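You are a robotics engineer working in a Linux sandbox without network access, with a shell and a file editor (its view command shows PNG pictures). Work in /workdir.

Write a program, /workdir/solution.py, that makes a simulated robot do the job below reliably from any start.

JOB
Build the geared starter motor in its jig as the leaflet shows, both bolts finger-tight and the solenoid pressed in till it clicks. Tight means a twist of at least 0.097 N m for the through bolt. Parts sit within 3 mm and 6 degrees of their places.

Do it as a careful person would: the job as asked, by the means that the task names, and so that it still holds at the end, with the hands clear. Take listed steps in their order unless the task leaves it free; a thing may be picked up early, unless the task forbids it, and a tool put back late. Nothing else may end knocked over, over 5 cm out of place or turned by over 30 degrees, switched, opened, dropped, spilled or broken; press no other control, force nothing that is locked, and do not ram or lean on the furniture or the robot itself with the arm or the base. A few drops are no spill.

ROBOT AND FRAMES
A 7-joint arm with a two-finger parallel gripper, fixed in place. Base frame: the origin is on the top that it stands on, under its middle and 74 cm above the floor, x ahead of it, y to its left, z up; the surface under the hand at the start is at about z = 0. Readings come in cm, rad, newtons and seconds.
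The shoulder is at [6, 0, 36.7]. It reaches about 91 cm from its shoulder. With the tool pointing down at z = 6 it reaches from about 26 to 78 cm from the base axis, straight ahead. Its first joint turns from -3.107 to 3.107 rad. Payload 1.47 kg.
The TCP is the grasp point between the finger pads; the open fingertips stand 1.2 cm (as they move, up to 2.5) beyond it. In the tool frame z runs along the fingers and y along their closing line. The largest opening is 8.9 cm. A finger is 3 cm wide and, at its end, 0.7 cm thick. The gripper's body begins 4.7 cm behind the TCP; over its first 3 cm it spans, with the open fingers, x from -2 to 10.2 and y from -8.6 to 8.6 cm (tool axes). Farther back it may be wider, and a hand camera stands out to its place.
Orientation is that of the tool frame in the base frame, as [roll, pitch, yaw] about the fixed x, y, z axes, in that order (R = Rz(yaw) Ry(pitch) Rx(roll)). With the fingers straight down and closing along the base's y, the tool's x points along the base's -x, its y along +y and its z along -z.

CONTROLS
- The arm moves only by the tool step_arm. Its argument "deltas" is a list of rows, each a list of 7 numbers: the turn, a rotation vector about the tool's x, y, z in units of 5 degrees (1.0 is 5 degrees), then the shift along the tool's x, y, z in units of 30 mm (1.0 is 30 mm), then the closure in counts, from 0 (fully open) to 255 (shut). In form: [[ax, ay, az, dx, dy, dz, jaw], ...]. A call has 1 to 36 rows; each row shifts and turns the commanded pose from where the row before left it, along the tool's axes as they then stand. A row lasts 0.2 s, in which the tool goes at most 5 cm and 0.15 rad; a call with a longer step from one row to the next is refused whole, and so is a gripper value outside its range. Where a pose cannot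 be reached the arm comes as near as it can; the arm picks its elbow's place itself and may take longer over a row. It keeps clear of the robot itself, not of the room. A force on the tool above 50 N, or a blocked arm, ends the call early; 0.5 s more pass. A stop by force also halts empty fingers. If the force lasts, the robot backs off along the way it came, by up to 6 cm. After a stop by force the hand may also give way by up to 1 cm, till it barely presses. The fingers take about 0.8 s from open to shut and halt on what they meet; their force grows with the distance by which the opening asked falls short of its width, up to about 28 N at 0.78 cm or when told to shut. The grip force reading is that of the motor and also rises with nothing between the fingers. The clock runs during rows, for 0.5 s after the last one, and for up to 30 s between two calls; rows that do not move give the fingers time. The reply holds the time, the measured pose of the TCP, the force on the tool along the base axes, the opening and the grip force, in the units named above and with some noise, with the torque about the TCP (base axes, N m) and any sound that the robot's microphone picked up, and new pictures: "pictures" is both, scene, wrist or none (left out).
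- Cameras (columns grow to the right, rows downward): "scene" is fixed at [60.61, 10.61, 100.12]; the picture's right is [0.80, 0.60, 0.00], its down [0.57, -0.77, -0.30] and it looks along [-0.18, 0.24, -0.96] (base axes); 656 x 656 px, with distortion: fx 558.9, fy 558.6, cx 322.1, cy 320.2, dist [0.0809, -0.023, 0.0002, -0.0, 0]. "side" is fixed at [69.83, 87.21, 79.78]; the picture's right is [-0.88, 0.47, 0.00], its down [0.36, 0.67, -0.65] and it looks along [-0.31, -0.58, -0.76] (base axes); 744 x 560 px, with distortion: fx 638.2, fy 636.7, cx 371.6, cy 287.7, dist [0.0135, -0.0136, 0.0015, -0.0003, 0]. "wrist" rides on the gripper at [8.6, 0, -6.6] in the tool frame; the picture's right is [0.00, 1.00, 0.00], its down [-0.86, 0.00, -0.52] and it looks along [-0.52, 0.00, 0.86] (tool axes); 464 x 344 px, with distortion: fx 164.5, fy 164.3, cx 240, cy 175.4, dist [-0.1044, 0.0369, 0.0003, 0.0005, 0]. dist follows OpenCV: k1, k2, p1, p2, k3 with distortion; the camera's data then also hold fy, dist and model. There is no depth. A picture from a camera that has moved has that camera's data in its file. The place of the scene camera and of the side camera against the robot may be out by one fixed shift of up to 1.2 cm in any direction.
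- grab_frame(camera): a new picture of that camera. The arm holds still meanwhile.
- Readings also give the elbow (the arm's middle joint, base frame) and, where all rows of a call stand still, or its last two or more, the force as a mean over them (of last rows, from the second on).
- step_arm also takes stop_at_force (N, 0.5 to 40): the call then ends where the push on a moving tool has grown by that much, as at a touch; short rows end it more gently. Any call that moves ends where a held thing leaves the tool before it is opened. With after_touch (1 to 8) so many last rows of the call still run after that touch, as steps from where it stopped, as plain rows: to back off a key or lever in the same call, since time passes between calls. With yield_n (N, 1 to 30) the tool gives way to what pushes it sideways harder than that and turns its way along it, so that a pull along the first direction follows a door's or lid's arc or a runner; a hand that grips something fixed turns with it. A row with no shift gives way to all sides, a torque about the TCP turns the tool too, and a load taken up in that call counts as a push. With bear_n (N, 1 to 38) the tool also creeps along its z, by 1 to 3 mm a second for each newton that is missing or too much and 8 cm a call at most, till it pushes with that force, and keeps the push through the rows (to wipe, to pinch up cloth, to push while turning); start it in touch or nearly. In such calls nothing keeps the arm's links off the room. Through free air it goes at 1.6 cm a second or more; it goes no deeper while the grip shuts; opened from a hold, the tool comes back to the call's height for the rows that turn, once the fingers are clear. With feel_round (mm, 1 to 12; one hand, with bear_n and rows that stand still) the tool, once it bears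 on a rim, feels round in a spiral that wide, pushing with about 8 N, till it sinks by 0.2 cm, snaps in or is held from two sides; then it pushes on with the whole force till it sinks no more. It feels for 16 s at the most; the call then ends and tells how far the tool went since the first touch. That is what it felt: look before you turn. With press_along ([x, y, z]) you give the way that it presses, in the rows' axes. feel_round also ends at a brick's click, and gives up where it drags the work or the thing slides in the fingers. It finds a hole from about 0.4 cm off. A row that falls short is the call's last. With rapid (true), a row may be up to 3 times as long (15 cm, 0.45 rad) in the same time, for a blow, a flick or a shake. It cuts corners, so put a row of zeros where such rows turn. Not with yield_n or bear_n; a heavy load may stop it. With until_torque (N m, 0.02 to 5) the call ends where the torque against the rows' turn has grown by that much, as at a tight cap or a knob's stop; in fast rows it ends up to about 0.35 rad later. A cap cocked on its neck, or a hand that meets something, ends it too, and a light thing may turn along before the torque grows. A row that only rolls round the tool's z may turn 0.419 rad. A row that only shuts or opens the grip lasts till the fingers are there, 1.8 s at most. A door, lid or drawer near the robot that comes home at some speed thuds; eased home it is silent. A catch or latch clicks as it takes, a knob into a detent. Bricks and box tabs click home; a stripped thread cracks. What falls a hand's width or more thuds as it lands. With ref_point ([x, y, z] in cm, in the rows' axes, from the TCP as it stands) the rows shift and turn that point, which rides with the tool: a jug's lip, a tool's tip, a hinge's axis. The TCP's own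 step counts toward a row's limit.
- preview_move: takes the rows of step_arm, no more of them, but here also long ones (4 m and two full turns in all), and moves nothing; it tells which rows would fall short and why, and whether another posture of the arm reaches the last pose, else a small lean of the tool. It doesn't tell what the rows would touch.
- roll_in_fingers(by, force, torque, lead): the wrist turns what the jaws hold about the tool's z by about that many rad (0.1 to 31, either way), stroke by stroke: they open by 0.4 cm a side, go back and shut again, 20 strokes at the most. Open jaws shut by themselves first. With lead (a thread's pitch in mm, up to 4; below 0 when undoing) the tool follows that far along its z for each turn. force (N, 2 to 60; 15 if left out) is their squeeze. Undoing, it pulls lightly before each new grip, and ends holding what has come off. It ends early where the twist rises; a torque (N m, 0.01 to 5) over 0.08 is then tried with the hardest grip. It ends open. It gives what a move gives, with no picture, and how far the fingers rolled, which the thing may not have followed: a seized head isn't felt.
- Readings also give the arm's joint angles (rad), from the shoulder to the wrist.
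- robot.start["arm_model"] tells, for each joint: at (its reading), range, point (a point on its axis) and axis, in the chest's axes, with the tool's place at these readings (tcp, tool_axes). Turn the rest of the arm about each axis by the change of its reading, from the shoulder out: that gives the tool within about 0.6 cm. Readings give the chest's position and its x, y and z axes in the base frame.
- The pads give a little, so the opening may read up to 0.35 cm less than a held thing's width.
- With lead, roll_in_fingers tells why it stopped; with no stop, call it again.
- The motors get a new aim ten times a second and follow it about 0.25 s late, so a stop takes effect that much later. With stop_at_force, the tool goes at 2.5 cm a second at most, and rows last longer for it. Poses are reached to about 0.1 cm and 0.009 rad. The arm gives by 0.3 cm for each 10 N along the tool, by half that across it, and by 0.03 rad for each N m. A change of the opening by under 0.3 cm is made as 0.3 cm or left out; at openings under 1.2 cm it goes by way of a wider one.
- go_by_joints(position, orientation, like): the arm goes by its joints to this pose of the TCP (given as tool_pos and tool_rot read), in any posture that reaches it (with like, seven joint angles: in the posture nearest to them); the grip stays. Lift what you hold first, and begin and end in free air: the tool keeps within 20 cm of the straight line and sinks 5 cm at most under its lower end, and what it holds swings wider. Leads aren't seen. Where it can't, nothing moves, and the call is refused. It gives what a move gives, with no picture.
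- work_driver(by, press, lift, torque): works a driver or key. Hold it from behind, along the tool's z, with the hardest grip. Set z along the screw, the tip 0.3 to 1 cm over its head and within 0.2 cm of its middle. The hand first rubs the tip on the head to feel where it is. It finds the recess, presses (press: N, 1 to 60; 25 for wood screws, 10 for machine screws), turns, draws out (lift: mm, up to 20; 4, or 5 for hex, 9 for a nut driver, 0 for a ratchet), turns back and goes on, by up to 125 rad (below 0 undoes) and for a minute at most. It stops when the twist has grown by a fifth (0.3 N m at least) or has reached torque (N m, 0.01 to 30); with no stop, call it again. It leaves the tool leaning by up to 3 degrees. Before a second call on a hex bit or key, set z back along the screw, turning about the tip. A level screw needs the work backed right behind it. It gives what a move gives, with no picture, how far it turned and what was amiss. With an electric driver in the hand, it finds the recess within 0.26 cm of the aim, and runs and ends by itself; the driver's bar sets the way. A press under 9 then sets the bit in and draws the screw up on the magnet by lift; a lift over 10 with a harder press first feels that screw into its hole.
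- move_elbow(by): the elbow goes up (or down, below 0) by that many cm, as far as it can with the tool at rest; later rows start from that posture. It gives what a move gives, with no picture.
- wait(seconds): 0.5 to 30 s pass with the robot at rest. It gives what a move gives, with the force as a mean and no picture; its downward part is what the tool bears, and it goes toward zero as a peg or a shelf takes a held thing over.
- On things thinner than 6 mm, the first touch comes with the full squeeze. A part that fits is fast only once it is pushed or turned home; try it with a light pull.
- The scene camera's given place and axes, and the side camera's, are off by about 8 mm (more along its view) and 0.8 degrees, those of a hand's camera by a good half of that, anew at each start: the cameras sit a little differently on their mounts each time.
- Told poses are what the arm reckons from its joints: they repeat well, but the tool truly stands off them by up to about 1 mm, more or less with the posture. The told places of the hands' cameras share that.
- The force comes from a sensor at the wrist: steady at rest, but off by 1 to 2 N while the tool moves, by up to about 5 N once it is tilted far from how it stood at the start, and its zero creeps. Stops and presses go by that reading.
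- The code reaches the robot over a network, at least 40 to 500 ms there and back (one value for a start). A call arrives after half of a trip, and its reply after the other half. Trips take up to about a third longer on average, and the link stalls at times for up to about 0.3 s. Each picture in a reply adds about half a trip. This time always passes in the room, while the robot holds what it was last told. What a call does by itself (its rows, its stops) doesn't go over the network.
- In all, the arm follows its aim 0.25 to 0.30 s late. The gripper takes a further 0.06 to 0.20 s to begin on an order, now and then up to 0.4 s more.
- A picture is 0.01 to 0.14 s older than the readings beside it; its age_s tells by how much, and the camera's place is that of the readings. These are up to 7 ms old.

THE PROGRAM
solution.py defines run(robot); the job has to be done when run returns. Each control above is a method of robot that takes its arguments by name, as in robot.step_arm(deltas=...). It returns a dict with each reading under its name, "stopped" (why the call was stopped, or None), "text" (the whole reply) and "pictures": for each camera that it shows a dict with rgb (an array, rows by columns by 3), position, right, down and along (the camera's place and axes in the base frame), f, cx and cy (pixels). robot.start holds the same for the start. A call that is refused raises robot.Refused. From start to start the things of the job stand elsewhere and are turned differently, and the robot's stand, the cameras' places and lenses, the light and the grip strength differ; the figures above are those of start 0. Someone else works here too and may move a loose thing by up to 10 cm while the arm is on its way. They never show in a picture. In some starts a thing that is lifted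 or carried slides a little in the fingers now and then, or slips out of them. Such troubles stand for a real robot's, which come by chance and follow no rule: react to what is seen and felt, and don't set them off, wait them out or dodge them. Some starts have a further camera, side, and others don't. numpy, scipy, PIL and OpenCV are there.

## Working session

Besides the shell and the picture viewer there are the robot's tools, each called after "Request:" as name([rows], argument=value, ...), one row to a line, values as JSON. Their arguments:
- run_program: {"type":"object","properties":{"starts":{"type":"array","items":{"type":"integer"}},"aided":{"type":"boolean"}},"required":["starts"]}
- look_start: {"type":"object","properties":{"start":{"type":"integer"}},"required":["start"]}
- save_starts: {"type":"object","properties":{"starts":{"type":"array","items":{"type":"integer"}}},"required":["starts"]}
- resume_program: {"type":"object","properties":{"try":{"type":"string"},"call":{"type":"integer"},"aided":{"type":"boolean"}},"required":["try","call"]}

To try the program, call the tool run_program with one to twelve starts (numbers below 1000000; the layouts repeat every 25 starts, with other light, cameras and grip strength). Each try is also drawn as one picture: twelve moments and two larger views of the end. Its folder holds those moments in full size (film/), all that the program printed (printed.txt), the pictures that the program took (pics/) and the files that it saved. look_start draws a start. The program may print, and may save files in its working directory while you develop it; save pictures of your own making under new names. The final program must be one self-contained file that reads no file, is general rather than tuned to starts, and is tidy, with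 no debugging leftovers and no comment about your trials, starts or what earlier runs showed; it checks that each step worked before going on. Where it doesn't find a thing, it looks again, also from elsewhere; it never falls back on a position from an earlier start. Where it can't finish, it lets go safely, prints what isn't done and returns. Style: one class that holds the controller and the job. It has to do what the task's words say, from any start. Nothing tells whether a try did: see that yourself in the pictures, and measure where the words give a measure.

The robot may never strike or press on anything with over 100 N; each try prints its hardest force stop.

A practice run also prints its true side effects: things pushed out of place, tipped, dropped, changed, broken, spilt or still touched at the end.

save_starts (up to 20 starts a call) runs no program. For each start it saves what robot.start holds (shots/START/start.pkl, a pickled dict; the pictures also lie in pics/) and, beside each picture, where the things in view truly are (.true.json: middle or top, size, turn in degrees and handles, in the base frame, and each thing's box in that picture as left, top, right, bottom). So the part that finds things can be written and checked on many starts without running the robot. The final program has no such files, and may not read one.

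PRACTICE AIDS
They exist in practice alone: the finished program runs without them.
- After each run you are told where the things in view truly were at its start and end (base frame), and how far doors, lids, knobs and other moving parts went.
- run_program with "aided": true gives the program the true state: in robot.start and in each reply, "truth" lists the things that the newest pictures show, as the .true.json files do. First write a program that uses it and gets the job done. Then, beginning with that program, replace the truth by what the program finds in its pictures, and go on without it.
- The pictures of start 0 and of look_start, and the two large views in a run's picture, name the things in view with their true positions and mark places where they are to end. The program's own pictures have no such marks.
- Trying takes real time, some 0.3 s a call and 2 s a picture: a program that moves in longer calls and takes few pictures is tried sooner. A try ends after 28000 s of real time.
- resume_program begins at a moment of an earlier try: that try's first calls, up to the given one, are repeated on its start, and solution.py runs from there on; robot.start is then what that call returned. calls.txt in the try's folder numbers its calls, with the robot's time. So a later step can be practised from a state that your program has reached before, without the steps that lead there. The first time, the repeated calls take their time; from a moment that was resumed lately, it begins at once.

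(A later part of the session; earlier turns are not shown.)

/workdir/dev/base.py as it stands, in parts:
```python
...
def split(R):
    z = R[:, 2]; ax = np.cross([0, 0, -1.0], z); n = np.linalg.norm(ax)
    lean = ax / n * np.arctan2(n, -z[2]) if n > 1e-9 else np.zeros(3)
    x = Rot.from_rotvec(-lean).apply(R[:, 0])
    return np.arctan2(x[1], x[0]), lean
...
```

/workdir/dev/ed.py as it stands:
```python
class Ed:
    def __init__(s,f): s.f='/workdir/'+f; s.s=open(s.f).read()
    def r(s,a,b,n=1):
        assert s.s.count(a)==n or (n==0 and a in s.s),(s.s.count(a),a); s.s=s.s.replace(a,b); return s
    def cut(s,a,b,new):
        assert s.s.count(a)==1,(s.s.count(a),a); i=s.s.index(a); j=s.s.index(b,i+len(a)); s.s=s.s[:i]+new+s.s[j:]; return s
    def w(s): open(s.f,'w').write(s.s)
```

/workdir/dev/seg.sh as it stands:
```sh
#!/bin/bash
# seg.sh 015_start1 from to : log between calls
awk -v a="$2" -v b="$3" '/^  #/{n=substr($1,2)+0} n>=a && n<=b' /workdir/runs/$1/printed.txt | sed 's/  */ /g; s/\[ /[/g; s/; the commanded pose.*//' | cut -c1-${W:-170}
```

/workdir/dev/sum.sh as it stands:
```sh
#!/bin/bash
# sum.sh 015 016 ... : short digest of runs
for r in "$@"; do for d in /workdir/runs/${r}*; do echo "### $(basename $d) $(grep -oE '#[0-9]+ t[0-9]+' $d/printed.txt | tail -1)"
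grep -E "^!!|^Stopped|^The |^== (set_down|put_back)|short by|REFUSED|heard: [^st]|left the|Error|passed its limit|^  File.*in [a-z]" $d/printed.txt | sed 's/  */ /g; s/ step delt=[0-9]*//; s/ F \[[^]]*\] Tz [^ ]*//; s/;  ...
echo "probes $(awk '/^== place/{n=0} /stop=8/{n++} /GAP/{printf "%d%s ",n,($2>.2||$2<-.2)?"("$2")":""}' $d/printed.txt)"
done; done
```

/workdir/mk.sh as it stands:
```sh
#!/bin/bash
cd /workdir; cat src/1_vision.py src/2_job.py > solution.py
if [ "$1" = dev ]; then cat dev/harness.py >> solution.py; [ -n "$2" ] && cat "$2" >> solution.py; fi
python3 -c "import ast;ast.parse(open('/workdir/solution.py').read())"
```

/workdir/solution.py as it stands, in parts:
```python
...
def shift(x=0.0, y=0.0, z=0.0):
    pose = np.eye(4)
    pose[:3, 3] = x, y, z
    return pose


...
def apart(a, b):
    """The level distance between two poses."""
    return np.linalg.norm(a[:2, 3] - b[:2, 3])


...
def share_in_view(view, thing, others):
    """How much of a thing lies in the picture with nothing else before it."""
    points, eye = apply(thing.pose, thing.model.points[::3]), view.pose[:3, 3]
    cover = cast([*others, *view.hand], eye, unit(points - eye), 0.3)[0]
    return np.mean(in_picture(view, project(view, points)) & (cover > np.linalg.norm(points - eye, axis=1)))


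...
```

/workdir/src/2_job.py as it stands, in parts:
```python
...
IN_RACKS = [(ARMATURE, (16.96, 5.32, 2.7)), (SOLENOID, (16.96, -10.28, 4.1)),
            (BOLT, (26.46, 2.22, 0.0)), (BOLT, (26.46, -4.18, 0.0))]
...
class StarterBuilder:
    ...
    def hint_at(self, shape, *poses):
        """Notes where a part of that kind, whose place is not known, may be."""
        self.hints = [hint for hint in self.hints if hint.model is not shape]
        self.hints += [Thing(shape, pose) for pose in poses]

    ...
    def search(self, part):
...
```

```bash
cd /workdir && N=14 W=140 dev/sum.sh 029; for d in runs/029*; do echo $d; grep -E "roll by" $d/printed.txt | sed 's/.*roll by=/by=/; s/ p \[.*e [0-9]* / /' | cut -c1-150 | tail -4; done | head -40
```

```text
### 029_start50 #289 t891
The starter motor is built.
probes 1 3 1 1 1 1 1 2 1 1 2(0.28) 2(0.32) 1 
### 029_start51 #309 t966
INSPECT 34 False [19. -30. 1.] None
INSPECT 40 at [-17.3 -1.1 4.1] tilt 0 err None None
The starter motor is built.
probes 1 1 1 1 1 1 1 2 1 1 2(0.31) 2(0.31) 1 
### 029_start52 #315 t990
pick 45 : the planet gear 1 is not between the fingers
INSPECT 54 False [10. -9. 1.] None
INSPECT 69 at [13.7 -17.1 0.5] tilt 0 err None None
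The starter motor is built.
probes 1 1 1 1 1 1 1 2 1 1 2(0.32) 2(0.39) 1 
### 029_start53 #425 t1304
 #147 t290.4 p [13.87, -50.65, 17.66] w 0.0 21.1 e 62 stopped in row 4: LEFT
INSPECT 156 at [-24.9 8.4 3.1] tilt 90 err None None
GRASP 156 lean -17 w 6.2 in False 73
== set_down field casing 165
INSPECT 179 at [31.8 -18. 4.1] tilt 0 err None None
 #220 t498.9 p [20.59, -48.14, 19.04] w 0.0 21.7 e 63 heard: thud stopped in row 12: LEFT
INSPECT 232 at [-25.6 -1.2 1.6] tilt 180 err None None
GRASP 235 lean 28 w 6.2 in False -152
 #243 t563.3 p [21.1, -61.79, 9.83] w 4.16 2.0 e 55 stopped in row 7: LEFT
pick 243 : the end cover did not come up
INSPECT 252 at [-25.9 -2.2 1.6] tilt 180 err None None
GRASP 252 lean 28 w 6.2 in False -152
== set_down end cover 261
INSPECT 277 at [-20.1 1.8 1.6] tilt 180 err None None
probes 2 2 1 2 1 1 1 2 1 1 2(0.26) 2(0.24) 1 
### 029_start54 #284 t946
The starter motor is built.
probes 1 1 1 1 1 1 1 2 1 1 2(0.52) 2(0.32) 1 
### 029_start55 #366 t1186
 #138 t280.3 p [19.83, 14.12, 13.73] w 0.93 1.7 e 65 stopped in row 7: LEFT
pick 138 : the field casing did not come up
INSPECT 146 at [-19.7 5.1 4.] tilt 0 err None None
 #156 t331.5 p [22.95, 20.98, 18.75] w 1.15 0.0 e 66 heard: thud stopped in row 5: LEFT
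INSPECT 168 at [-27.6 0.7 3.] tilt 90 err None None
GRASP 170 lean 42 w 6.2 in False -51
== set_down field casing 178
INSPECT 191 at [0.5 -17.3 3.] tilt 90 err None None
GRASP 191 lean -28 w 6.2 in False 62
== set_down field casing 199
INSPECT 212 at [0.7 -17.7 4.] tilt 0 err None None
The starter motor is built.
probes 1 1 1 1 1 1 1 2 1 1 2(0.34) 2(0.34) 1 
### 029_start56 #285 t1026
The starter motor is built.
probes 1 1 1 1 1 1 1 2 1 1(-0.22) 2(0.32) 2(0.27) 1 
### 029_start57 #292 t941
The starter motor is built.
probes 3 1 1 1 1 1 1 2 1 1 2(0.42) 2(0.31) 1 
### 029_start58 #327 t1084
 #33 t73.6 p [35.66, 33.15, 17.51] w 0.0 12.0 e 65 stopped in row 4: LEFT
INSPECT 43 at [9.4 -4.6 3.5] tilt 0 err None None
 #206 t492.2 p [14.61, 27.81, 18.48] w 0.0 22.3 e 66 stopped in row 5: LEFT
pick 206 : the through bolt 1 did not come up
INSPECT 214 at [26.5 2.2 6.3] tilt 0 err None None
The starter motor is built.
probes 1 2 1 1 1 1 1 2 1 1 2(0.32) 2(0.26) 3 
### 029_start59 #336 t1121
 #118 t281.6 p [31.18, 29.69, 12.71] w 0.0 16.5 e 65 heard: thud stopped in row 8: LEFT
INSPECT 129 at [-12.5 -14.7 1.2] tilt 0 err None None
The starter motor is built.
probes 1 4 9 1 1 1 3 2 1 1(-0.21) 2(0.31) 2(0.34) 2 
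### 029_start60 #420 t1413
INSPECT 37 False [22. -6. 1.] None
INSPECT 45 False [23. 5. 1.] None
INSPECT 51 False [17. 15. 1.] None
INSPECT 57 False [2. -8. 7.] None
INSPECT 68 at [-0.2 10.6 3.5] tilt 0 err None None
INSPECT 79 at [-11.3 1.3 4.1] tilt 0 err None None
 #102 t324.7 p [57.34, 4.08, 8.93] w 0.0 21.8 e 60 stopped in row 6: LEFT
pick 102 : the planet gear 1 did not come up
INSPECT 111 at [9.5 -12.9 0.5] tilt 0 err None None
place 269 : the through bolt 1 does not sit in its place
INSPECT 276 at [4.5 0.7 11.2] tilt 4 err None None
SHANK 294 0.0
place 294 : the through bolt 1 does not sit in its place
INSPECT 301 at [4.4 0.4 11.8] tilt 6 err None None
probes 1 1 1 3 1 1 1 2 1 1(-0.21) 2(0.31) 1(0.31) 1(0.32) 2(0.32) 3 
### 029_start61 #289 t930
The starter motor is built.
probes 1 1 1 1 1 1 1 2 1 1 2(0.28) 2(0.27) 3 
runs/029_start50
by=6.2 forc=15 torq=0.16 lead=1.0 fingers rolled: 4.136 strokes: 4 stopped: the twist at the wrist rose to the torque asked for
by=6.5 forc=40 torq=0.16 lead=1.0 fingers rolled: 3.595 strokes: 4 stopped: the twist at the wrist rose to the torque asked for
by=6.5 forc=40 torq=0.16 lead=1.0 fingers rolled: 0.017 strokes: 2 stopped: the twist at the wrist rose to the torque asked for
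by=6.5 forc=40 torq=0.16 lead=1.0 fingers rolled: 0.017 strokes: 2 stopped: the twist at the wrist rose to the torque asked for
runs/029_start51
by=6.2 forc=15 torq=0.16 lead=1.0 fingers rolled: 4.346 strokes: 4 stopped: the twist at the wrist rose to the torque asked for
by=6.5 forc=40 torq=0.16 lead=1.0 fingers rolled: 3.543 strokes: 4 stopped: the twist at the wrist rose to the torque asked for
by=6.5 forc=40 torq=0.16 lead=1.0 fingers rolled: 3.054 strokes: 4 stopped: the twist at the wrist rose to the torque asked for
by=6.5 forc=40 torq=0.16 lead=1.0 fingers rolled: 0.035 strokes: 2 stopped: the twist at the wrist rose to the torque asked for
runs/029_start52
by=6.2 forc=15 torq=0.16 lead=1.0 fingers rolled: 3.962 strokes: 4 stopped: the twist at the wrist rose to the torque asked for
by=6.5 forc=40 torq=0.16 lead=1.0 fingers rolled: 3.543 strokes: 4 stopped: the twist at the wrist rose to the torque asked for
by=6.5 forc=40 torq=0.16 lead=1.0 fingers rolled: 0.017 strokes: 2 stopped: the twist at the wrist rose to the torque asked for
by=6.5 forc=40 torq=0.16 lead=1.0 fingers rolled: 1.03 strokes: 4 stopped: the twist at the wrist rose to the torque asked for
runs/029_start53
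by=6.2 forc=15 torq=0.16 lead=1.0 fingers rolled: 4.398 strokes: 4 stopped: the twist at the wrist rose to the torque asked for
by=6.5 forc=40 torq=0.16 lead=1.0 fingers rolled: 3.473 strokes: 4 stopped: the twist at the wrist rose to the torque asked for
by=6.5 forc=40 torq=0.16 lead=1.0 fingers rolled: 0.017 strokes: 2 stopped: the twist at the wrist rose to the torque asked for
by=6.5 forc=40 torq=0.16 lead=1.0 fingers rolled: 0.175 strokes: 2 stopped: the twist at the wrist rose to the torque asked for
runs/029_start54
by=6.27 forc=15 torq=0.16 lead=1.0 fingers rolled: 4.032 strokes: 4 stopped: the twist at the wrist rose to the torque asked for
by=6.5 forc=40 torq=0.16 lead=1.0 fingers rolled: 2.897 strokes: 4 stopped: the twist at the wrist rose to the torque asked for
by=6.5 forc=40 torq=0.16 lead=1.0 fingers rolled: 0.175 strokes: 2 stopped: the twist at the wrist rose to the torque asked for
by=6.5 forc=40 torq=0.16 lead=1.0 fingers rolled: 0.175 strokes: 2 stopped: the twist at the wrist rose to the torque asked for
runs/029_start55
by=6.2 forc=15 torq=0.16 lead=1.0 fingers rolled: 3.752 strokes: 4 stopped: the twist at the wrist rose to the torque asked for
by=6.5 forc=40 torq=0.16 lead=1.0 fingers rolled: 3.613 strokes: 4 stopped: the twist at the wrist rose to the torque asked for
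by=6.5 forc=40 torq=0.16 lead=1.0 fingers rolled: 0.017 strokes: 2 stopped: the twist at the wrist rose to the torque asked for
by=6.5 forc=40 torq=0.16 lead=1.0 fingers rolled: 0.035 strokes: 2 stopped: the twist at the wrist rose to the torque asked for
runs/029_start56
by=6.2 forc=15 torq=0.16 lead=1.0 fingers rolled: 3.962 strokes: 4 stopped: the twist at the wrist rose to the torque asked for
by=6.5 forc=40 torq=0.16 lead=1.0 fingers rolled: 3.194 strokes: 4 stopped: the twist at the wrist rose to the torque asked for
by=6.5 forc=40 torq=0.16 lead=1.0 fingers rolled: 0.017 strokes: 2 stopped: the twist at the wrist rose to the torque asked for
by=6.5 forc=40 torq=0.16 lead=1.0 fingers rolled: 0.017 strokes: 2 stopped: the twist at the wrist rose to the torque asked for
runs/029_start57
by=6.2 forc=15 torq=0.16 lead=1.0 fingers rolled: 4.381 strokes: 4 stopped: the twist at the wrist rose to the torque asked for
by=6.5 forc=40 torq=0.16 lead=1.0 fingers rolled: 3.176 strokes: 4 stopped: the twist at the wrist rose to the torque asked for
by=6.5 forc=40 torq=0.16 lead=1.0 fingers rolled: 0.017 strokes: 2 stopped: the twist at the wrist rose to the torque asked for
by=6.5 forc=40 torq=0.16 lead=1.0 fingers rolled: 0.017 strokes: 2 stopped: the twist at the wrist rose to the torque asked for
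```

View /workdir/runs/029_start53/film.png

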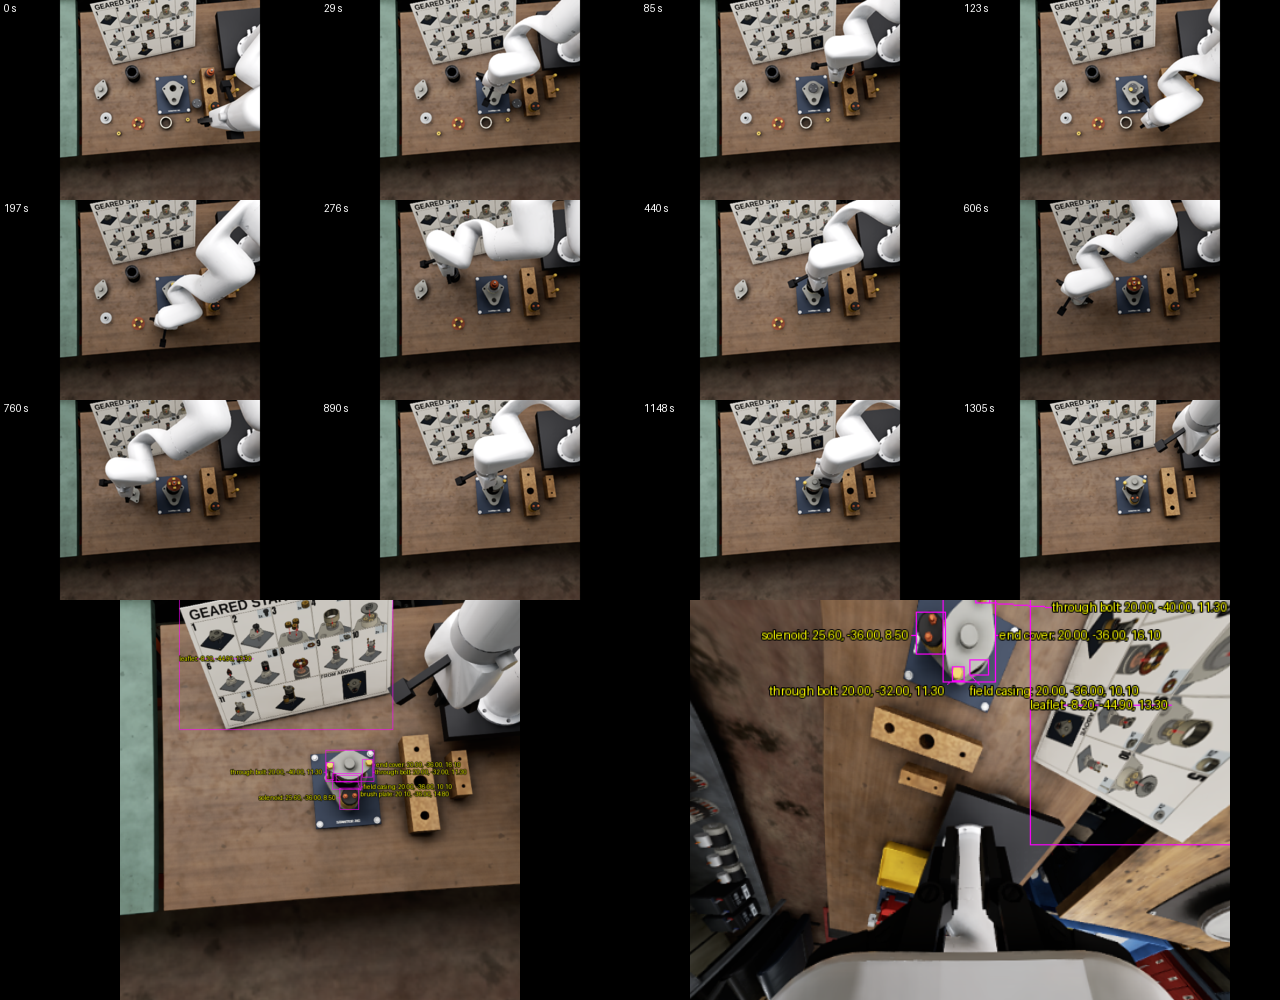

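```bash
cd /workdir && python3 - <<'E'
import glob,re,collections
sc=collections.defaultdict(list)
for f in sorted(glob.glob('runs/02[0-9]_*/printed.txt')):
    L=open(f).read().split('\n'); want=None
    for l in L:
        m=re.match(r'== pick (armature|solenoid|through bolt)',l)
        if m: want=m[1]; call=l.split()[-1]; continue
        if l.startswith('=='): want=None
        if want and l.strip().startswith('fit '+want):
            s=float(re.search(r'fit [a-z ]+ ([\d.]+)',l)[1]); sc[want].append((s,f.split('/')[1],call)); want=None
for k,v in sc.items():
    v.sort(); print(k,len(v),v[:8], 'median',v[len(v)//2][0])
E
N=40 W=140 dev/sum.sh 029_start60 029_start53 | tail -42 | cut -c1-140
```

```text
armature 63 [(0.53, '021_start6', '265'), (0.56, '021_start6', '182'), (0.56, '021_start6', '292'), (0.58, '021_start6', '222'), (0.62, '021_start6', '202'), (0.63, '021_start3', '139'), (0.65, '021_start6', '243'), (0.74, '025_start44', '130')] median 0.83
through bolt 144 [(0.0, '022_start24', '305'), (0.41, '024_start37', '326'), (0.42, '024_start34', '302'), (0.51, '022_start20', '352'), (0.55, '025_start38', '276'), (0.56, '022_start0', '488'), (0.58, '020_start4', '235'), (0.58, '021_start6', '820')] median 0.75
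solenoid 51 [(0.69, '025_start38', '406'), (0.71, '022_start20', '441'), (0.71, '023_start27', '247'), (0.72, '020_start6', '229'), (0.72, '029_start58', '290'), (0.73, '020_start5', '269'), (0.73, '023_start34', '352'), (0.74, '024_start31', '418')] median 0.79
### 029_start60 #420 t1413
INSPECT 37 False [22. -6. 1.] None
INSPECT 45 False [23. 5. 1.] None
INSPECT 51 False [17. 15. 1.] None
INSPECT 57 False [2. -8. 7.] None
INSPECT 68 at [-0.2 10.6 3.5] tilt 0 err None None
INSPECT 79 at [-11.3 1.3 4.1] tilt 0 err None None
 #102 t324.7 p [57.34, 4.08, 8.93] w 0.0 21.8 e 60 stopped in row 6: LEFT
pick 102 : the planet gear 1 did not come up
INSPECT 111 at [9.5 -12.9 0.5] tilt 0 err None None
place 269 : the through bolt 1 does not sit in its place
INSPECT 276 at [4.5 0.7 11.2] tilt 4 err None None
SHANK 294 0.0
place 294 : the through bolt 1 does not sit in its place
INSPECT 301 at [4.4 0.4 11.8] tilt 6 err None None
SHANK 316 0.45
place 316 : the through bolt 1 does not sit in its place
INSPECT 323 True [4. -0. 12.] None
The starter motor is built.
probes 1 1 1 3 1 1 1 2 1 1(-0.21) 2(0.31) 1(0.31) 1(0.32) 2(0.32) 3 
### 029_start53 #425 t1304
 #147 t290.4 p [13.87, -50.65, 17.66] w 0.0 21.1 e 62 stopped in row 4: LEFT
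INSPECT 156 at [-24.9 8.4 3.1] tilt 90 err None None
GRASP 156 lean -17 w 6.2 in False 73
== set_down field casing 165
INSPECT 179 at [31.8 -18. 4.1] tilt 0 err None None
 #220 t498.9 p [20.59, -48.14, 19.04] w 0.0 21.7 e 63 heard: thud stopped in row 12: LEFT
INSPECT 232 at [-25.6 -1.2 1.6] tilt 180 err None None
GRASP 235 lean 28 w 6.2 in False -152
 #243 t563.3 p [21.1, -61.79, 9.83] w 4.16 2.0 e 55 stopped in row 7: LEFT
pick 243 : the end cover did not come up
INSPECT 252 at [-25.9 -2.2 1.6] tilt 180 err None None
GRASP 252 lean 28 w 6.2 in False -152
== set_down end cover 261
INSPECT 277 at [-20.1 1.8 1.6] tilt 180 err None None
GRASP 277 lean 56 w 6.2 in False -124
== set_down end cover 286
INSPECT 301 at [-18.8 -0.2 1.6] tilt 0 err None None
The starter motor is built.
probes 2 2 1 2 1 1 1 2 1 1 2(0.26) 2(0.24) 1 
```

```bash
cd /workdir && W=170 dev/seg.sh 029_start60 250 324 | cut -c1-170 | head -150; W=150 dev/seg.sh 022_start24 303 316 | head -30
```

```text
 #250 t666.0 step delt=18 stop=8 p [41.83, 6.48, 19.27] F [0.6, 0.5, 0.4] Tz 0.01 w 2.16 27.8 e 66 stopped in row 18
 GAP -0.21 off [-0. -0.]
 #251 t667.4 step delt=2 p [41.83, 6.49, 19.27] F [0.0, 0.6, 0.3] Tz 0.02 w 2.99 0.0 e 66
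 #252 t669.1 step delt=4 p [41.84, 6.44, 22.08] F [0.2, 0.4, 0.5] Tz 0.0 w 2.99 0.1 e 66
 #253 t670.1 step delt=1 pict=wrist p [41.83, 6.44, 22.05] F [0.2, 0.5, 0.3] Tz 0.01 w 2.99 0.0 e 66
 fit jig 0.90 [41.81 6.4 0.03 0. 0. 45.24] d [0.01 0.01 -0.03] 
 fit end cover 0.86 [41.84 6.43 14.42 0.63 -0.14 -134.77] d [0.03 0.03 -0.1 ] 
 SEEN end cover [0.04 0. 14.4 0.34 -0.55 180. ] 0.86
== pick through bolt 1 after call 253
 grasp 253 u lean 0 w 1.2 in True 0
 #254 t674.1 step delt=12 p [58.87, 26.8, 17.1] F [0.3, 0.3, 0.0] Tz 0.01 w 2.99 0.0 e 58
 #255 t675.2 step delt=1 pict=wrist p [58.88, 26.76, 17.14] F [0.2, 0.3, 0.2] Tz 0.01 w 2.99 0.1 e 58
 fit through bolt 0.92 [58.94 26.7 0. 0. 0. 44.53] d [-0. -0.02 0. ] 
 grasp 255 u lean 0 w 1.2 in True 0
 #256 t676.7 step delt=1 p [58.98, 26.72, 17.12] F [0.2, 0.4, 0.2] Tz 0.01 w 2.99 0.0 e 58
 #257 t678.8 step delt=6 stop=5 p [58.92, 26.64, 14.22] F [0.1, 0.4, 0.2] Tz 0.01 w 2.99 0.1 e 57
 #258 t679.9 step delt=1 pict=wrist p [58.92, 26.65, 14.25] F [0.1, 0.5, 0.1] Tz 0.0 w 2.99 0.0 e 57
 fit through bolt 0.83 [58.94 26.69 0. 0. 0. 43.55] d [0. -0.01 0. ] 
 #259 t681.7 step delt=2 p [58.93, 26.65, 14.24] F [0.4, 0.4, 0.2] Tz 0.0 w 1.2 27.5 e 57
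 #260 t682.9 step delt=1 pict=wrist p [58.93, 26.65, 14.24] F [0.2, 0.4, 0.2] Tz 0.0 w 1.2 28.2 e 57
 fit through bolt 0.74 [58.97 26.66 0. 0.02 0.03 44.51] d [-0.02 0.02 -0. ] 
 #261 t685.4 step delt=7 p [58.9, 26.75, 20.27] F [0.2, 0.4, -0.3] Tz 0.0 w 1.2 28.3 e 59
== place through bolt 1 after call 261
 #262 t688.9 step delt=12 p [44.57, 9.19, 32.82] F [0.4, 0.5, 0.1] Tz 0.01 w 1.2 27.5 e 66
 #263 t690.0 step delt=1 pict=wrist p [44.59, 9.23, 32.83] F [0.3, 0.4, -0.1] Tz 0.01 w 1.2 27.7 e 66
 in hand [0.04 0.03 -14.24 0.24 0.01 -0.01]
 fit jig 0.94 [41.85 6.43 0.06 0. 0. 45.16] d [0.03 0.03 0.03] 
 fit end cover 0.93 [41.85 6.42 14.5 -0.05 -0.2 -135.09] d [0.01 -0.01 -0.06] 
 SEEN end cover [-0. -0.01 14.44 -0.18 -0.11 179.75] 0.93
 #264 t691.5 step delt=2 p [44.59, 9.23, 31.45] F [0.2, 0.3, -0.1] Tz 0.01 w 1.2 27.8 e 66
 #265 t699.6 step delt=36 stop=8 p [44.61, 9.25, 23.88] F [0.3, 0.5, -0.1] Tz 0.02 w 1.2 27.6 e 66
 #266 t703.8 step delt=17 stop=8 p [44.65, 9.25, 20.21] F [0.3, 0.4, -0.1] Tz 0.01 w 1.2 27.9 e 66
 GAP 0.31 off [0.03 -0.01]
 #267 t705.6 step delt=2 p [44.66, 9.26, 20.23] F [0.4, 0.6, 0.6] Tz 0.01 w 2.0 0.1 e 66
 #268 t707.2 step delt=4 p [44.63, 9.22, 23.15] F [0.3, 0.4, 0.4] Tz 0.0 w 2.0 0.1 e 66
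 #269 t708.3 step delt=1 pict=wrist p [44.62, 9.22, 23.11] F [0.2, 0.4, 0.2] Tz 0.0 w 2.0 0.1 e 66
 fit jig 0.93 [41.82 6.43 0.05 0. 0. 45.12] d [-0.03 0. -0.01] 
 SEEN through bolt 1 [4. 0. 5.6 0. 0. -15. ] 0.0
!! TROUBLE in place 269 : the through bolt 1 does not sit in its place
Trying again, as the through bolt 1 does not sit in its place.
== recover after call 269
 #270 t709.8 step delt=2 p [44.6, 9.25, 24.09] F [0.2, 0.4, 0.2] Tz 0.0 w 2.0 0.1 e 66
== search through bolt 1 after call 270
 #271 t715.3 step delt=16 p [44.77, 9.24, 22.26] F [0.2, 0.4, 0.3] Tz 0.01 w 8.83 0.0 e 66
 #272 t716.4 step delt=1 pict=wrist p [44.74, 9.27, 22.23] F [0.1, 0.5, 0.2] Tz 0.01 w 8.83 0.1 e 66
 #273 t721.7 step delt=19 p [44.77, 9.25, 22.19] F [0.3, 0.2, 0.3] Tz 0.02 w 8.83 0.1 e 66
 #274 t722.8 step delt=1 pict=wrist p [44.77, 9.25, 22.19] F [0.2, 0.4, 0.4] Tz 0.01 w 8.83 0.0 e 66
 #275 t728.3 step delt=19 p [44.8, 9.33, 22.12] F [0.2, 0.3, 0.1] Tz 0.01 w 8.83 0.0 e 66
 #276 t729.4 step delt=1 pict=wrist p [44.8, 9.32, 22.12] F [0.1, 0.3, 0.2] Tz 0.01 w 8.83 0.0 e 66
!! INSPECT 276 at [4.5 0.7 11.2] tilt 4 err None None
== pick through bolt 1 after call 276
 grasp 276 u lean -4 w 1.2 in True -6
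 #277 t751.4 step delt=13 p [44.89, 9.56, 21.96] F [0.1, 0.4, 0.3] Tz 0.01 w 2.88 0.0 e 66
 #278 t754.9 step delt=13 p [44.82, 9.79, 22.06] F [0.2, 0.3, 0.1] Tz 0.01 w 2.88 0.1 e 66
 #279 t756.0 step delt=1 pict=wrist p [44.81, 9.78, 22.05] F [0.2, 0.4, 0.2] Tz 0.01 w 2.88 0.1 e 66
 fit through bolt 0.85 [44.38 10.54 5.01 4. 0.76 6.06] d [0. -0.02 0. ] 
 grasp 279 u lean -4 w 1.2 in True -6
 #280 t758.1 step delt=1 p [44.8, 9.76, 22.04] F [0.2, 0.4, 0.1] Tz 0.01 w 2.88 0.1 e 66
 #281 t760.2 step delt=6 stop=5 p [44.73, 9.77, 19.38] F [0.2, 0.5, 0.1] Tz 0.01 w 2.88 0.1 e 66
 #282 t761.3 step delt=1 pict=wrist p [44.73, 9.77, 19.38] F [0.0, 0.5, 0.1] Tz 0.01 w 2.88 0.1 e 66
 fit through bolt 0.88 [44.36 10.5 4.98 3.99 0.82 6.91] d [-0.02 -0.05 -0.03] 
 #283 t763.2 step delt=2 p [44.74, 9.78, 19.37] F [0.1, 0.5, 0.0] Tz 0.01 w 1.2 28.0 e 66
 #284 t764.3 step delt=1 pict=wrist p [44.74, 9.78, 19.37] F [0.1, 0.5, 0.1] Tz 0.02 w 1.2 28.5 e 66
 fit through bolt 0.89 [44.34 10.48 4.98 3.98 1.11 6.12] d [-0.09 0.01 0. ] 
 #285 t766.5 step delt=6 stop=15 p [44.73, 9.7, 21.17] F [0.3, 0.4, -0.2] Tz 0.01 w 1.2 28.4 e 66
== place through bolt 1 after call 285
 #286 t767.8 step delt=2 stop=12 p [44.78, 9.59, 21.22] F [0.5, 0.8, -0.1] Tz 0.01 w 1.2 27.9 e 66
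 #287 t769.5 step delt=4 stop=8 p [44.78, 9.58, 20.37] F [0.2, 0.4, -0.2] Tz 0.01 w 1.2 27.8 e 66
 GAP 0.31 off [0.05 0.06]
 #288 t771.2 step delt=2 p [44.78, 9.58, 20.38] F [0.2, 0.3, 0.2] Tz 0.01 w 2.0 0.0 e 66
 #289 t772.9 step delt=4 p [44.78, 9.59, 23.26] F [0.3, 0.6, 0.1] Tz 0.0 w 2.0 0.1 e 66
 #290 t773.9 step delt=1 pict=wrist p [44.77, 9.57, 23.22] F [0.3, 0.6, 0.0] Tz 0.01 w 2.0 0.0 e 66
 fit jig 0.92 [41.8 6.39 0.02 0. 0. 45.3 ] d [-0.02 -0.04 -0.03] 
 fit through bolt 0.89 [44.62 9.25 5.59 0.23 -0.17 6.73] d [0.01 0.02 -0.02] 
 SEEN through bolt 1 [4.02 0.01 5.58 0.04 -0.28 -38.57] 0.89
 #291 t776.8 step delt=7 p [44.6, 9.23, 23.23] F [0.2, 0.4, 0.2] Tz 0.01 w 8.88 0.1 e 66
 #292 t777.9 step delt=1 pict=wrist p [44.59, 9.23, 23.21] F [0.1, 0.5, 0.1] Tz 0.02 w 8.88 0.1 e 66
 fit jig 0.97 [41.79 6.37 0.01 0. 0. 45.21] d [-0.01 -0.02 -0.01] 
 shank 292 1.0
 #293 t782.6 step delt=16 p [44.6, 9.22, 23.15] F [0.3, 0.5, -0.1] Tz 0.01 w 8.88 0.1 e 66
 #294 t783.7 step delt=1 pict=wrist p [44.6, 9.21, 23.15] F [0.2, 0.5, 0.0] Tz 0.01 w 8.88 0.1 e 66
 fit jig 0.97 [41.82 6.37 0.04 0. 0. 45.13] d [0.04 0.01 0.03] 
!! SHANK 294 0.0
!! TROUBLE in place 294 : the through bolt 1 does not sit in its place
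Trying again, as the through bolt 1 does not sit in its place.
== recover after call 294
 #295 t785.3 step delt=2 p [44.61, 9.21, 24.17] F [0.2, 0.5, 0.2] Tz 0.01 w 8.88 0.1 e 66
== search through bolt 1 after call 295
 #296 t790.0 step delt=16 p [44.67, 9.34, 22.23] F [0.3, 0.6, 0.2] Tz 0.01 w 8.88 0.0 e 66
 #297 t791.1 step delt=1 pict=wrist p [44.68, 9.34, 22.25] F [0.3, 0.6, 0.1] Tz 0.01 w 8.88 0.1 e 66
 #298 t796.6 step delt=19 p [44.69, 9.36, 22.21] F [0.3, 0.5, 0.2] Tz 0.01 w 8.88 0.1 e 66
 #299 t797.7 step delt=1 pict=wrist p [44.69, 9.36, 22.21] F [0.4, 0.5, 0.1] Tz 0.01 w 8.88 0.0 e 66
 #300 t803.2 step delt=19 p [44.77, 9.43, 22.12] F [0.1, 0.8, 0.4] Tz 0.01 w 8.88 0.1 e 66
 #301 t804.3 step delt=1 pict=wrist p [44.76, 9.43, 22.12] F [0.1, 0.7, 0.3] Tz 0.01 w 8.88 0.0 e 66
!! INSPECT 301 at [4.4 0.4 11.8] tilt 6 err None None
== pick through bolt 1 after call 301
 grasp 301 u lean -2 w 1.2 in True -6
 #302 t827.0 step delt=12 p [44.76, 9.2, 22.7] F [0.2, 0.7, 0.3] Tz 0.02 w 2.81 0.0 e 66
 #303 t828.0 step delt=1 pict=wrist p [44.75, 9.19, 22.7] F [0.2, 0.8, 0.3] Tz 0.01 w 2.81 0.2 e 66
 fit through bolt 0.88 [44.69 10.45 5.6 6.12 -0.65 5.47] d [-0.01 -0.03 -0. ] 
 grasp 303 u lean -2 w 1.2 in True -6
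 #304 t830.3 step delt=1 p [44.75, 9.19, 22.7] F [0.1, 0.6, 0.3] Tz 0.02 w 2.81 0.1 e 66
 #305 t832.3 step delt=6 stop=5 p [44.61, 9.24, 19.85] F [0.3, 0.7, 0.1] Tz 0.01 w 2.81 0.1 e 66
 #306 t833.5 step delt=1 pict=wrist p [44.62, 9.23, 19.88] F [0.3, 0.8, 0.2] Tz 0.01 w 2.81 0.0 e 66
 fit through bolt 0.86 [44.68 10.42 5.54 6.12 -0.61 5.79] d [-0.01 -0.03 -0.06] 
 #307 t835.4 step delt=2 p [44.66, 9.24, 19.89] F [1.7, 1.0, 0.2] Tz 0.01 w 1.2 28.1 e 66
 #308 t836.5 step delt=1 pict=wrist p [44.66, 9.24, 19.89] F [2.1, 1.3, 0.3] Tz 0.0 w 1.2 28.0 e 66
 fit through bolt 0.55 [44.9 10.32 5.54 5.67 -1.03 5.48] d [0.23 -0.11 -0. ] 
 #309 t838.8 step delt=6 stop=15 p [44.63, 9.01, 21.68] F [1.1, 1.8, -0.5] Tz 0.01 w 1.2 28.1 e 66
== place through bolt 1 after call 309
 #310 t840.9 step delt=6 stop=12 p [44.75, 9.57, 21.75] F [0.7, 1.0, -0.2] Tz 0.01 w 1.2 27.8 e 66
 #311 t843.2 step delt=7 stop=8 p [44.66, 9.59, 20.35] F [0.4, 0.7, 0.0] Tz 0.01 w 1.2 27.8 e 66
 GAP 0.32 off [0.01 -0. ]
 #312 t844.8 step delt=2 p [44.66, 9.59, 20.35] F [0.3, 0.7, 0.1] Tz 0.01 w 2.0 0.0 e 66
 #313 t846.5 step delt=4 p [44.64, 9.59, 23.23] F [0.3, 0.5, 0.1] Tz 0.01 w 2.0 0.0 e 66
 #314 t847.6 step delt=1 pict=wrist p [44.64, 9.59, 23.23] F [0.4, 0.5, 0.2] Tz 0.01 w 2.0 0.2 e 66
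 fit jig 0.97 [41.81 6.39 0.04 0. 0. 45.14] d [-0.02 0.01 0. ] 
 fit through bolt 0.83 [44.66 9.2 5.83 -0.27 -0.68 19.77] d [0.03 -0.03 -0.01] 
 SEEN through bolt 1 [4. -0.04 5.79 -0.67 -0.29 -25.37] 0.83
 #315 t850.5 step delt=7 p [44.64, 9.23, 23.23] F [0.2, 0.7, 0.1] Tz 0.0 w 8.83 0.0 e 66
 #316 t851.6 step delt=1 pict=wrist p [44.65, 9.24, 23.24] F [0.2, 0.6, 0.0] Tz 0.01 w 8.83 0.1 e 66
 fit jig 0.98 [41.78 6.37 0.02 0. 0. 45.15] d [-0.03 -0.02 -0.02] 
!! SHANK 316 0.45
!! TROUBLE in place 316 : the through bolt 1 does not sit in its place
Trying again, as the through bolt 1 does not sit in its place.
== recover after call 316
 #317 t853.1 step delt=2 p [44.71, 9.23, 24.21] F [0.2, 0.9, 0.0] Tz 0.0 w 8.83 0.1 e 66
== search through bolt 1 after call 317
 #318 t855.9 step delt=8 p [44.68, 9.28, 22.19] F [0.3, 0.8, 0.2] Tz 0.01 w 8.83 0.1 e 66
 #319 t856.9 step delt=1 pict=wrist p [44.69, 9.27, 22.21] F [0.1, 0.8, 0.3] Tz 0.01 w 8.83 0.1 e 66
 #320 t862.4 step delt=19 p [44.71, 9.25, 22.17] F [0.2, 0.7, 0.0] Tz 0.01 w 8.83 0.2 e 66
 #321 t863.5 step delt=1 pict=wrist p [44.72, 9.25, 22.17] F [0.3, 0.8, 0.1] Tz 0.02 w 8.83 0.0 e 66
 #322 t869.0 step delt=19 p [44.75, 9.32, 22.3] F [0.2, 1.0, 0.0] Tz 0.01 w 8.83 0.1 e 66
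 #323 t870.1 step delt=1 pict=wrist p [44.75, 9.33, 22.31] F [0.2, 1.0, 0.1] Tz 0.0 w 8.83 0.1 e 66
!! INSPECT 323 True [4. -0. 12.] None
== pick through bolt 2 after call 323
 grasp 323 u lean 0 w 1.2 in True 0
 #324 t892.1 step delt=10 p [63.41, 22.31, 17.1] F [0.0, 0.7, 0.0] Tz 0.0 w 2.83 0.1 e 57
 #303 t735.4 step delt=11 p [40.44, 24.76, 20.72] F [-0.2, -0.1, 0.0] Tz -0.02 w 8.88 0.1 e 66
 #304 t738.1 step delt=10 p [41.39, 25.33, 20.57] F [-0.3, 0.1, 0.1] Tz -0.01 w 8.88 0.1 e 66
 #305 t738.9 step delt=1 pict=wrist p [41.39, 25.42, 20.53] F [-0.4, -0.1, -0.1] Tz -0.01 w 8.88 0.1 e 66
!! INSPECT 305 at [4.7 0.1 10.4] tilt 6 err [-0.1 -0. 0. ] 7
== pick through bolt 2 after call 305
 grasp 305 u lean -6 w 1.2 in True -12
 #306 t753.7 step delt=11 p [40.66, 25.03, 21.25] F [-0.7, -0.3, 0.5] Tz -0.01 w 2.79 0.0 e 66
 #307 t756.5 step delt=11 p [39.95, 24.7, 21.22] F [-0.1, -0.4, 0.2] Tz -0.01 w 2.79 0.0 e 66
 #308 t757.3 step delt=1 pict=wrist p [39.92, 24.7, 21.15] F [-0.2, -0.3, 0.2] Tz -0.01 w 2.79 0.0 e 66
 fit through bolt 0.00 [42. 24.99 4.14 0.9 -6.21 18.17] d [0. 0. 0.] truth [41.4, 24.9, 10.4] foot 4.1 yaw 77.0 tilt 7
 grasp 308 u lean -6 w 1.2 in True -12
 #309 t758.7 step delt=1 p [39.93, 24.7, 21.16] F [-0.1, -0.2, 0.1] Tz -0.01 w 2.79 0.1 e 66
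 #310 t760.5 step delt=6 stop=5 p [39.93, 24.64, 18.49] F [-0.2, -0.3, 0.1] Tz -0.02 w 2.79 0.0 e 65
 #311 t761.4 step delt=1 pict=wrist p [39.94, 24.65, 18.53] F [-0.2, -0.3, 0.1] Tz -0.01 w 2.79 0.0 e 65
 fit through bolt 0.00 [42. 24.99 4.14 0.9 -6.21 18.17] d [0. 0. 0.] truth [41.4, 24.9, 10.4] foot 4.1 yaw 77.0 tilt 7
 #312 t762.8 step delt=2 p [39.94, 24.65, 18.52] F [-0.4, 0.0, 0.1] Tz -0.01 w 1.2 28.2 e 65
 #313 t763.6 step delt=1 pict=wrist p [39.94, 24.65, 18.53] F [-0.2, 0.1, 0.1] Tz -0.01 w 1.2 27.7 e 65
 fit through bolt 0.00 [41.98 25.03 4.14 0.88 -6.22 18.28] d [0. 0. 0.] truth [41.4, 24.9, 10.5] foot 4.1 yaw 77.0 tilt 7
 #314 t766.3 step delt=10 p [38.68, 24.4, 30.5] F [-0.3, -0.4, -0.4] Tz -0.02 w 1.2 28.4 e 66
== place through bolt 2 after call 314
 #315 t770.9 step delt=17 p [50.14, 24.55, 33.14] F [-0.2, 0.3, -0.5] Tz -0.01 w 1.2 27.3 e 65
 #316 t771.7 step delt=1 pict=wrist p [50.12, 24.55, 33.14] F [-0.2, 0.1, -0.7] Tz 0.0 w 1.2 28.0 e 65
 in hand [3.5 -0. -14.11 -0. -11.97 -0. ]
 fit jig 0.90 [46.03 24.93 0.12 0. 0. -179.85] d [0.05 -0.04 0.1 ] 
 fit end cover 0.82 [46.37 24.98 14.38 0.13 -0.34 -179.04] d [0.34 0.06 -0.24] truth [46.4, 25.1, 16.1] foot 14.5 yaw -180.0 tilt 0
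 SEEN end cover [-0.34 -0.06 14.26 -0.13 0.34 0.81] 0.82
```

```bash
cd /workdir; for r in 015 016 017 018 019 020 021 022 023 024 025 029; do echo -n "$r: placed "; cat runs/${r}_*/printed.txt | grep -c "^== place through"; grep -l "x" runs/${r}_*/printed.txt | xargs grep -H -E "TROUBLE.*(through bolt . does not|cover has moved)" | sed 's/runs.//; s/.printed.txt//' | cut -c1-120 | head -8; done
```

```text
015: placed 0
016: placed 0
017: placed 7
018: placed 0
019: placed 19
020: placed 0
021: placed 12
022: placed 15
023: placed 20
024: placed 12
025: placed 30
029: placed 26
```

```bash
cd /workdir && grep -H -E "TROUBLE.*(through bolt . does not|cover has moved)" runs/02[0-39]_*/printed.txt | sed 's/runs.//; s/.printed.txt//' | cut -c1-120 | head -20; python3 - <<'E'
import glob,re
# heights at which the bolts were seen right after release
z=[]
for f in sorted(glob.glob('/workdir/runs/02[39]_*/printed.txt')):
    L=open(f).read().split('\n'); on=False
    for l in L:
        if l.startswith('== place through'): on=True
        elif l.startswith('=='): on=False
        if on and 'SEEN through' in l:
            v=re.findall(r'-?[\d.]+',l.split('[')[1]); z.append((round(abs(float(v[0]))-4,2),float(v[1]),float(v[2]))); on=False
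print(z)
E
```

```text
022_start22:!! TROUBLE in place 316 : the through bolt 1 does not sit in its place
023_start32:!! TROUBLE in place 207 : the through bolt 1 does not sit in its place
029_start60:!! TROUBLE in place 269 : the through bolt 1 does not sit in its place
029_start60:!! TROUBLE in place 294 : the through bolt 1 does not sit in its place
029_start60:!! TROUBLE in place 316 : the through bolt 1 does not sit in its place
[(-0.01, -0.02, 5.54), (0.04, 0.01, 5.53), (-0.03, -0.02, 5.54), (0.02, -0.0, 5.55), (-0.02, -0.01, 5.56), (0.02, -0.02, 5.56), (0.02, 0.03, 5.56), (-0.01, -0.02, 5.57), (0.02, -0.02, 5.55), (0.01, -0.03, 5.54), (0.0, 0.01, 5.61), (-0.01, -0.01, 5.51), (0.02, -0.02, 5.55), (-0.01, -0.02, 5.53), (0.0, -0.03, 5.53), (0.01, -0.03, 5.54), (0.0, -0.04, 5.55), (0.01, -0.01, 5.53), (0.03, -0.01, 5.59), (-0.02, -0.01, 5.55), (-0.01, -0.03, 5.53), (0.03, 0.0, 5.56), (-0.01, 0.01, 5.58), (-0.01, 0.03, 5.53), (0.0, -0.0, 5.52), (0.0, -0.02, 5.53), (0.03, -0.0, 5.55), (-0.01, -0.02, 5.57), (0.02, 0.0, 5.56), (-0.04, -0.02, 5.57), (0.0, 0.0, 5.52), (0.01, 0.01, 5.55), (-0.01, 0.04, 5.44), (-0.01, -0.01, 5.54), (0.02, -0.02, 5.51), (-0.01, 0.0, 5.52), (0.03, -0.0, 5.56), (-0.01, 0.01, 5.53), (0.01, 0.02, 5.53), (0.01, -0.01, 5.54), (0.0, 0.0, 5.6), (0.02, 0.01, 5.58), (0.0, -0.04, 5.79), (0.01, -0.01, 5.56), (0.02, -0.0, 5.56), (-0.01, 0.01, 5.57)]
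```

```bash
cd /workdir && PYTHONPATH=dev python3 - <<'E'
from ed import Ed
Ed('src/2_job.py').r('''        racked = any(shape is old.model and apart(old.pose, self.jig @ shift(*place)) < 0.4
                     for shape, place in IN_RACKS)
        if fit.score > 0.35:
            self.loose.append(Sighting(part.model, fit.pose, max(1 + fit.score, old.score)))
        elif racked or share_in_view(view, thing, others) < 0.3:
            self.loose.append(old._replace(score=max(1.3, old.score)))
''','''        if fit.score > 0.35:
            self.loose.append(Sighting(part.model, fit.pose, max(1 + fit.score, old.score)))
        elif old.score > 1 and share_in_view(view, thing, others) < 0.3:
            self.loose.append(old)
        else:
            self.hint_at(*thing)
''').r('''Sighting = namedtuple('Sighting', 'model pose score')
''','''# score: how sure it is; over 1 once the hand's camera has seen the part there
Sighting = namedtuple('Sighting', 'model pose score')
''').w()
E
./mk.sh; awk 'length>108{print FILENAME":"FNR": "length}' src/*.py; python3 - <<'E'
import ast,re
src=open('/workdir/solution.py').read(); t=ast.parse(src)
names=[n.name for n in ast.walk(t) if isinstance(n,(ast.FunctionDef,ast.ClassDef))]
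for n in t.body:
    if isinstance(n,ast.Assign):
        names+=[x.id for tg in n.targets for x in ast.walk(tg) if isinstance(x,ast.Name)]
    if isinstance(n,(ast.Import,ast.ImportFrom)): names+=[a.asname or a.name for a in n.names]
print('unused',[n for n in names if len(re.findall(r'\b'+n+r'\b',src))<2])
for f in ast.walk(t):
    if isinstance(f,ast.FunctionDef):
        st={x.id for x in ast.walk(f) if isinstance(x,ast.Name) and isinstance(x.ctx,ast.Store)}|{a.arg for a in f.args.args}
        ld={x.id for x in ast.walk(f) if isinstance(x,ast.Name) and isinstance(x.ctx,ast.Load)}
        u=st-ld-{'_'}
        if u: print(f.name,u)
E
grep -n "#" solution.py | cut -c1-130
```

```text
src/1_vision.py:642: 112
src/2_job.py:662: 112
src/2_job.py:755: 109
src/2_job.py:1106: 111
unused ['__init__']
17:# ------------------------------------------------------------------------------ poses
85:# ----------------------------------------------------------------------------- models
214:# The racks and the deck's props are given in the jig's frame, the robot's stand in the base frame.
307:# ----------------------------------------------------------------------------- vision
681:        # It is too small to show its tilt well, so flat and on edge are tried as they are.
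731:# -------------------------------------------------------------------------------- arm
738:GIVE = 0.015  # cm for each newton across the tool
822:# -------------------------------------------------------------------------------- job
824:# folds: the turns by which a part is the same in its place (0: round)
825:# width, flats: its width between the fingers, and the directions in which they may close
826:# tips, offset: the fingertips' height over its foot, and its place along the fingers' width
827:# seat, lead: the height of its foot in the jig, and from how far over that it is guided
829:# For a part that has fallen over:
830:# waist, ends: a grip across it (height, width) and one along it (height, width, depth)
831:# tilt, rights: the tilt at which it lies, and the tilt from which it comes to stand by itself
832:# slides: from how far over its seat it slides in by itself
861:TALLEST = PARTS['field casing']  # the hand goes down nowhere without knowing where it stands
875:# score: how sure it is; over 1 once the hand's camera has seen the part there
877:# tool: the tool's pose in the part's frame; pivot: the height on the part that is pinched
878:# way: the direction from which the hand comes
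880:# short: how far over that pose the part is let go
933:        # Close by a wall it can only be nipped with the upper corner of fingers that lean away.
982:    # ---- moving
1095:    # ---- seeing
1353:    # ---- looking for what is missing
1446:    # ---- picking up
1696:    # ---- putting in
1777:            # Once it is well into the cover it is let go in any case, as it would lift the cover.
1781:        # A part that has slid down along the camera's line of sight seems higher than it is.
1910:    # ---- fastening
1985:            # The arm bends outward under the load, which each step takes back.
```

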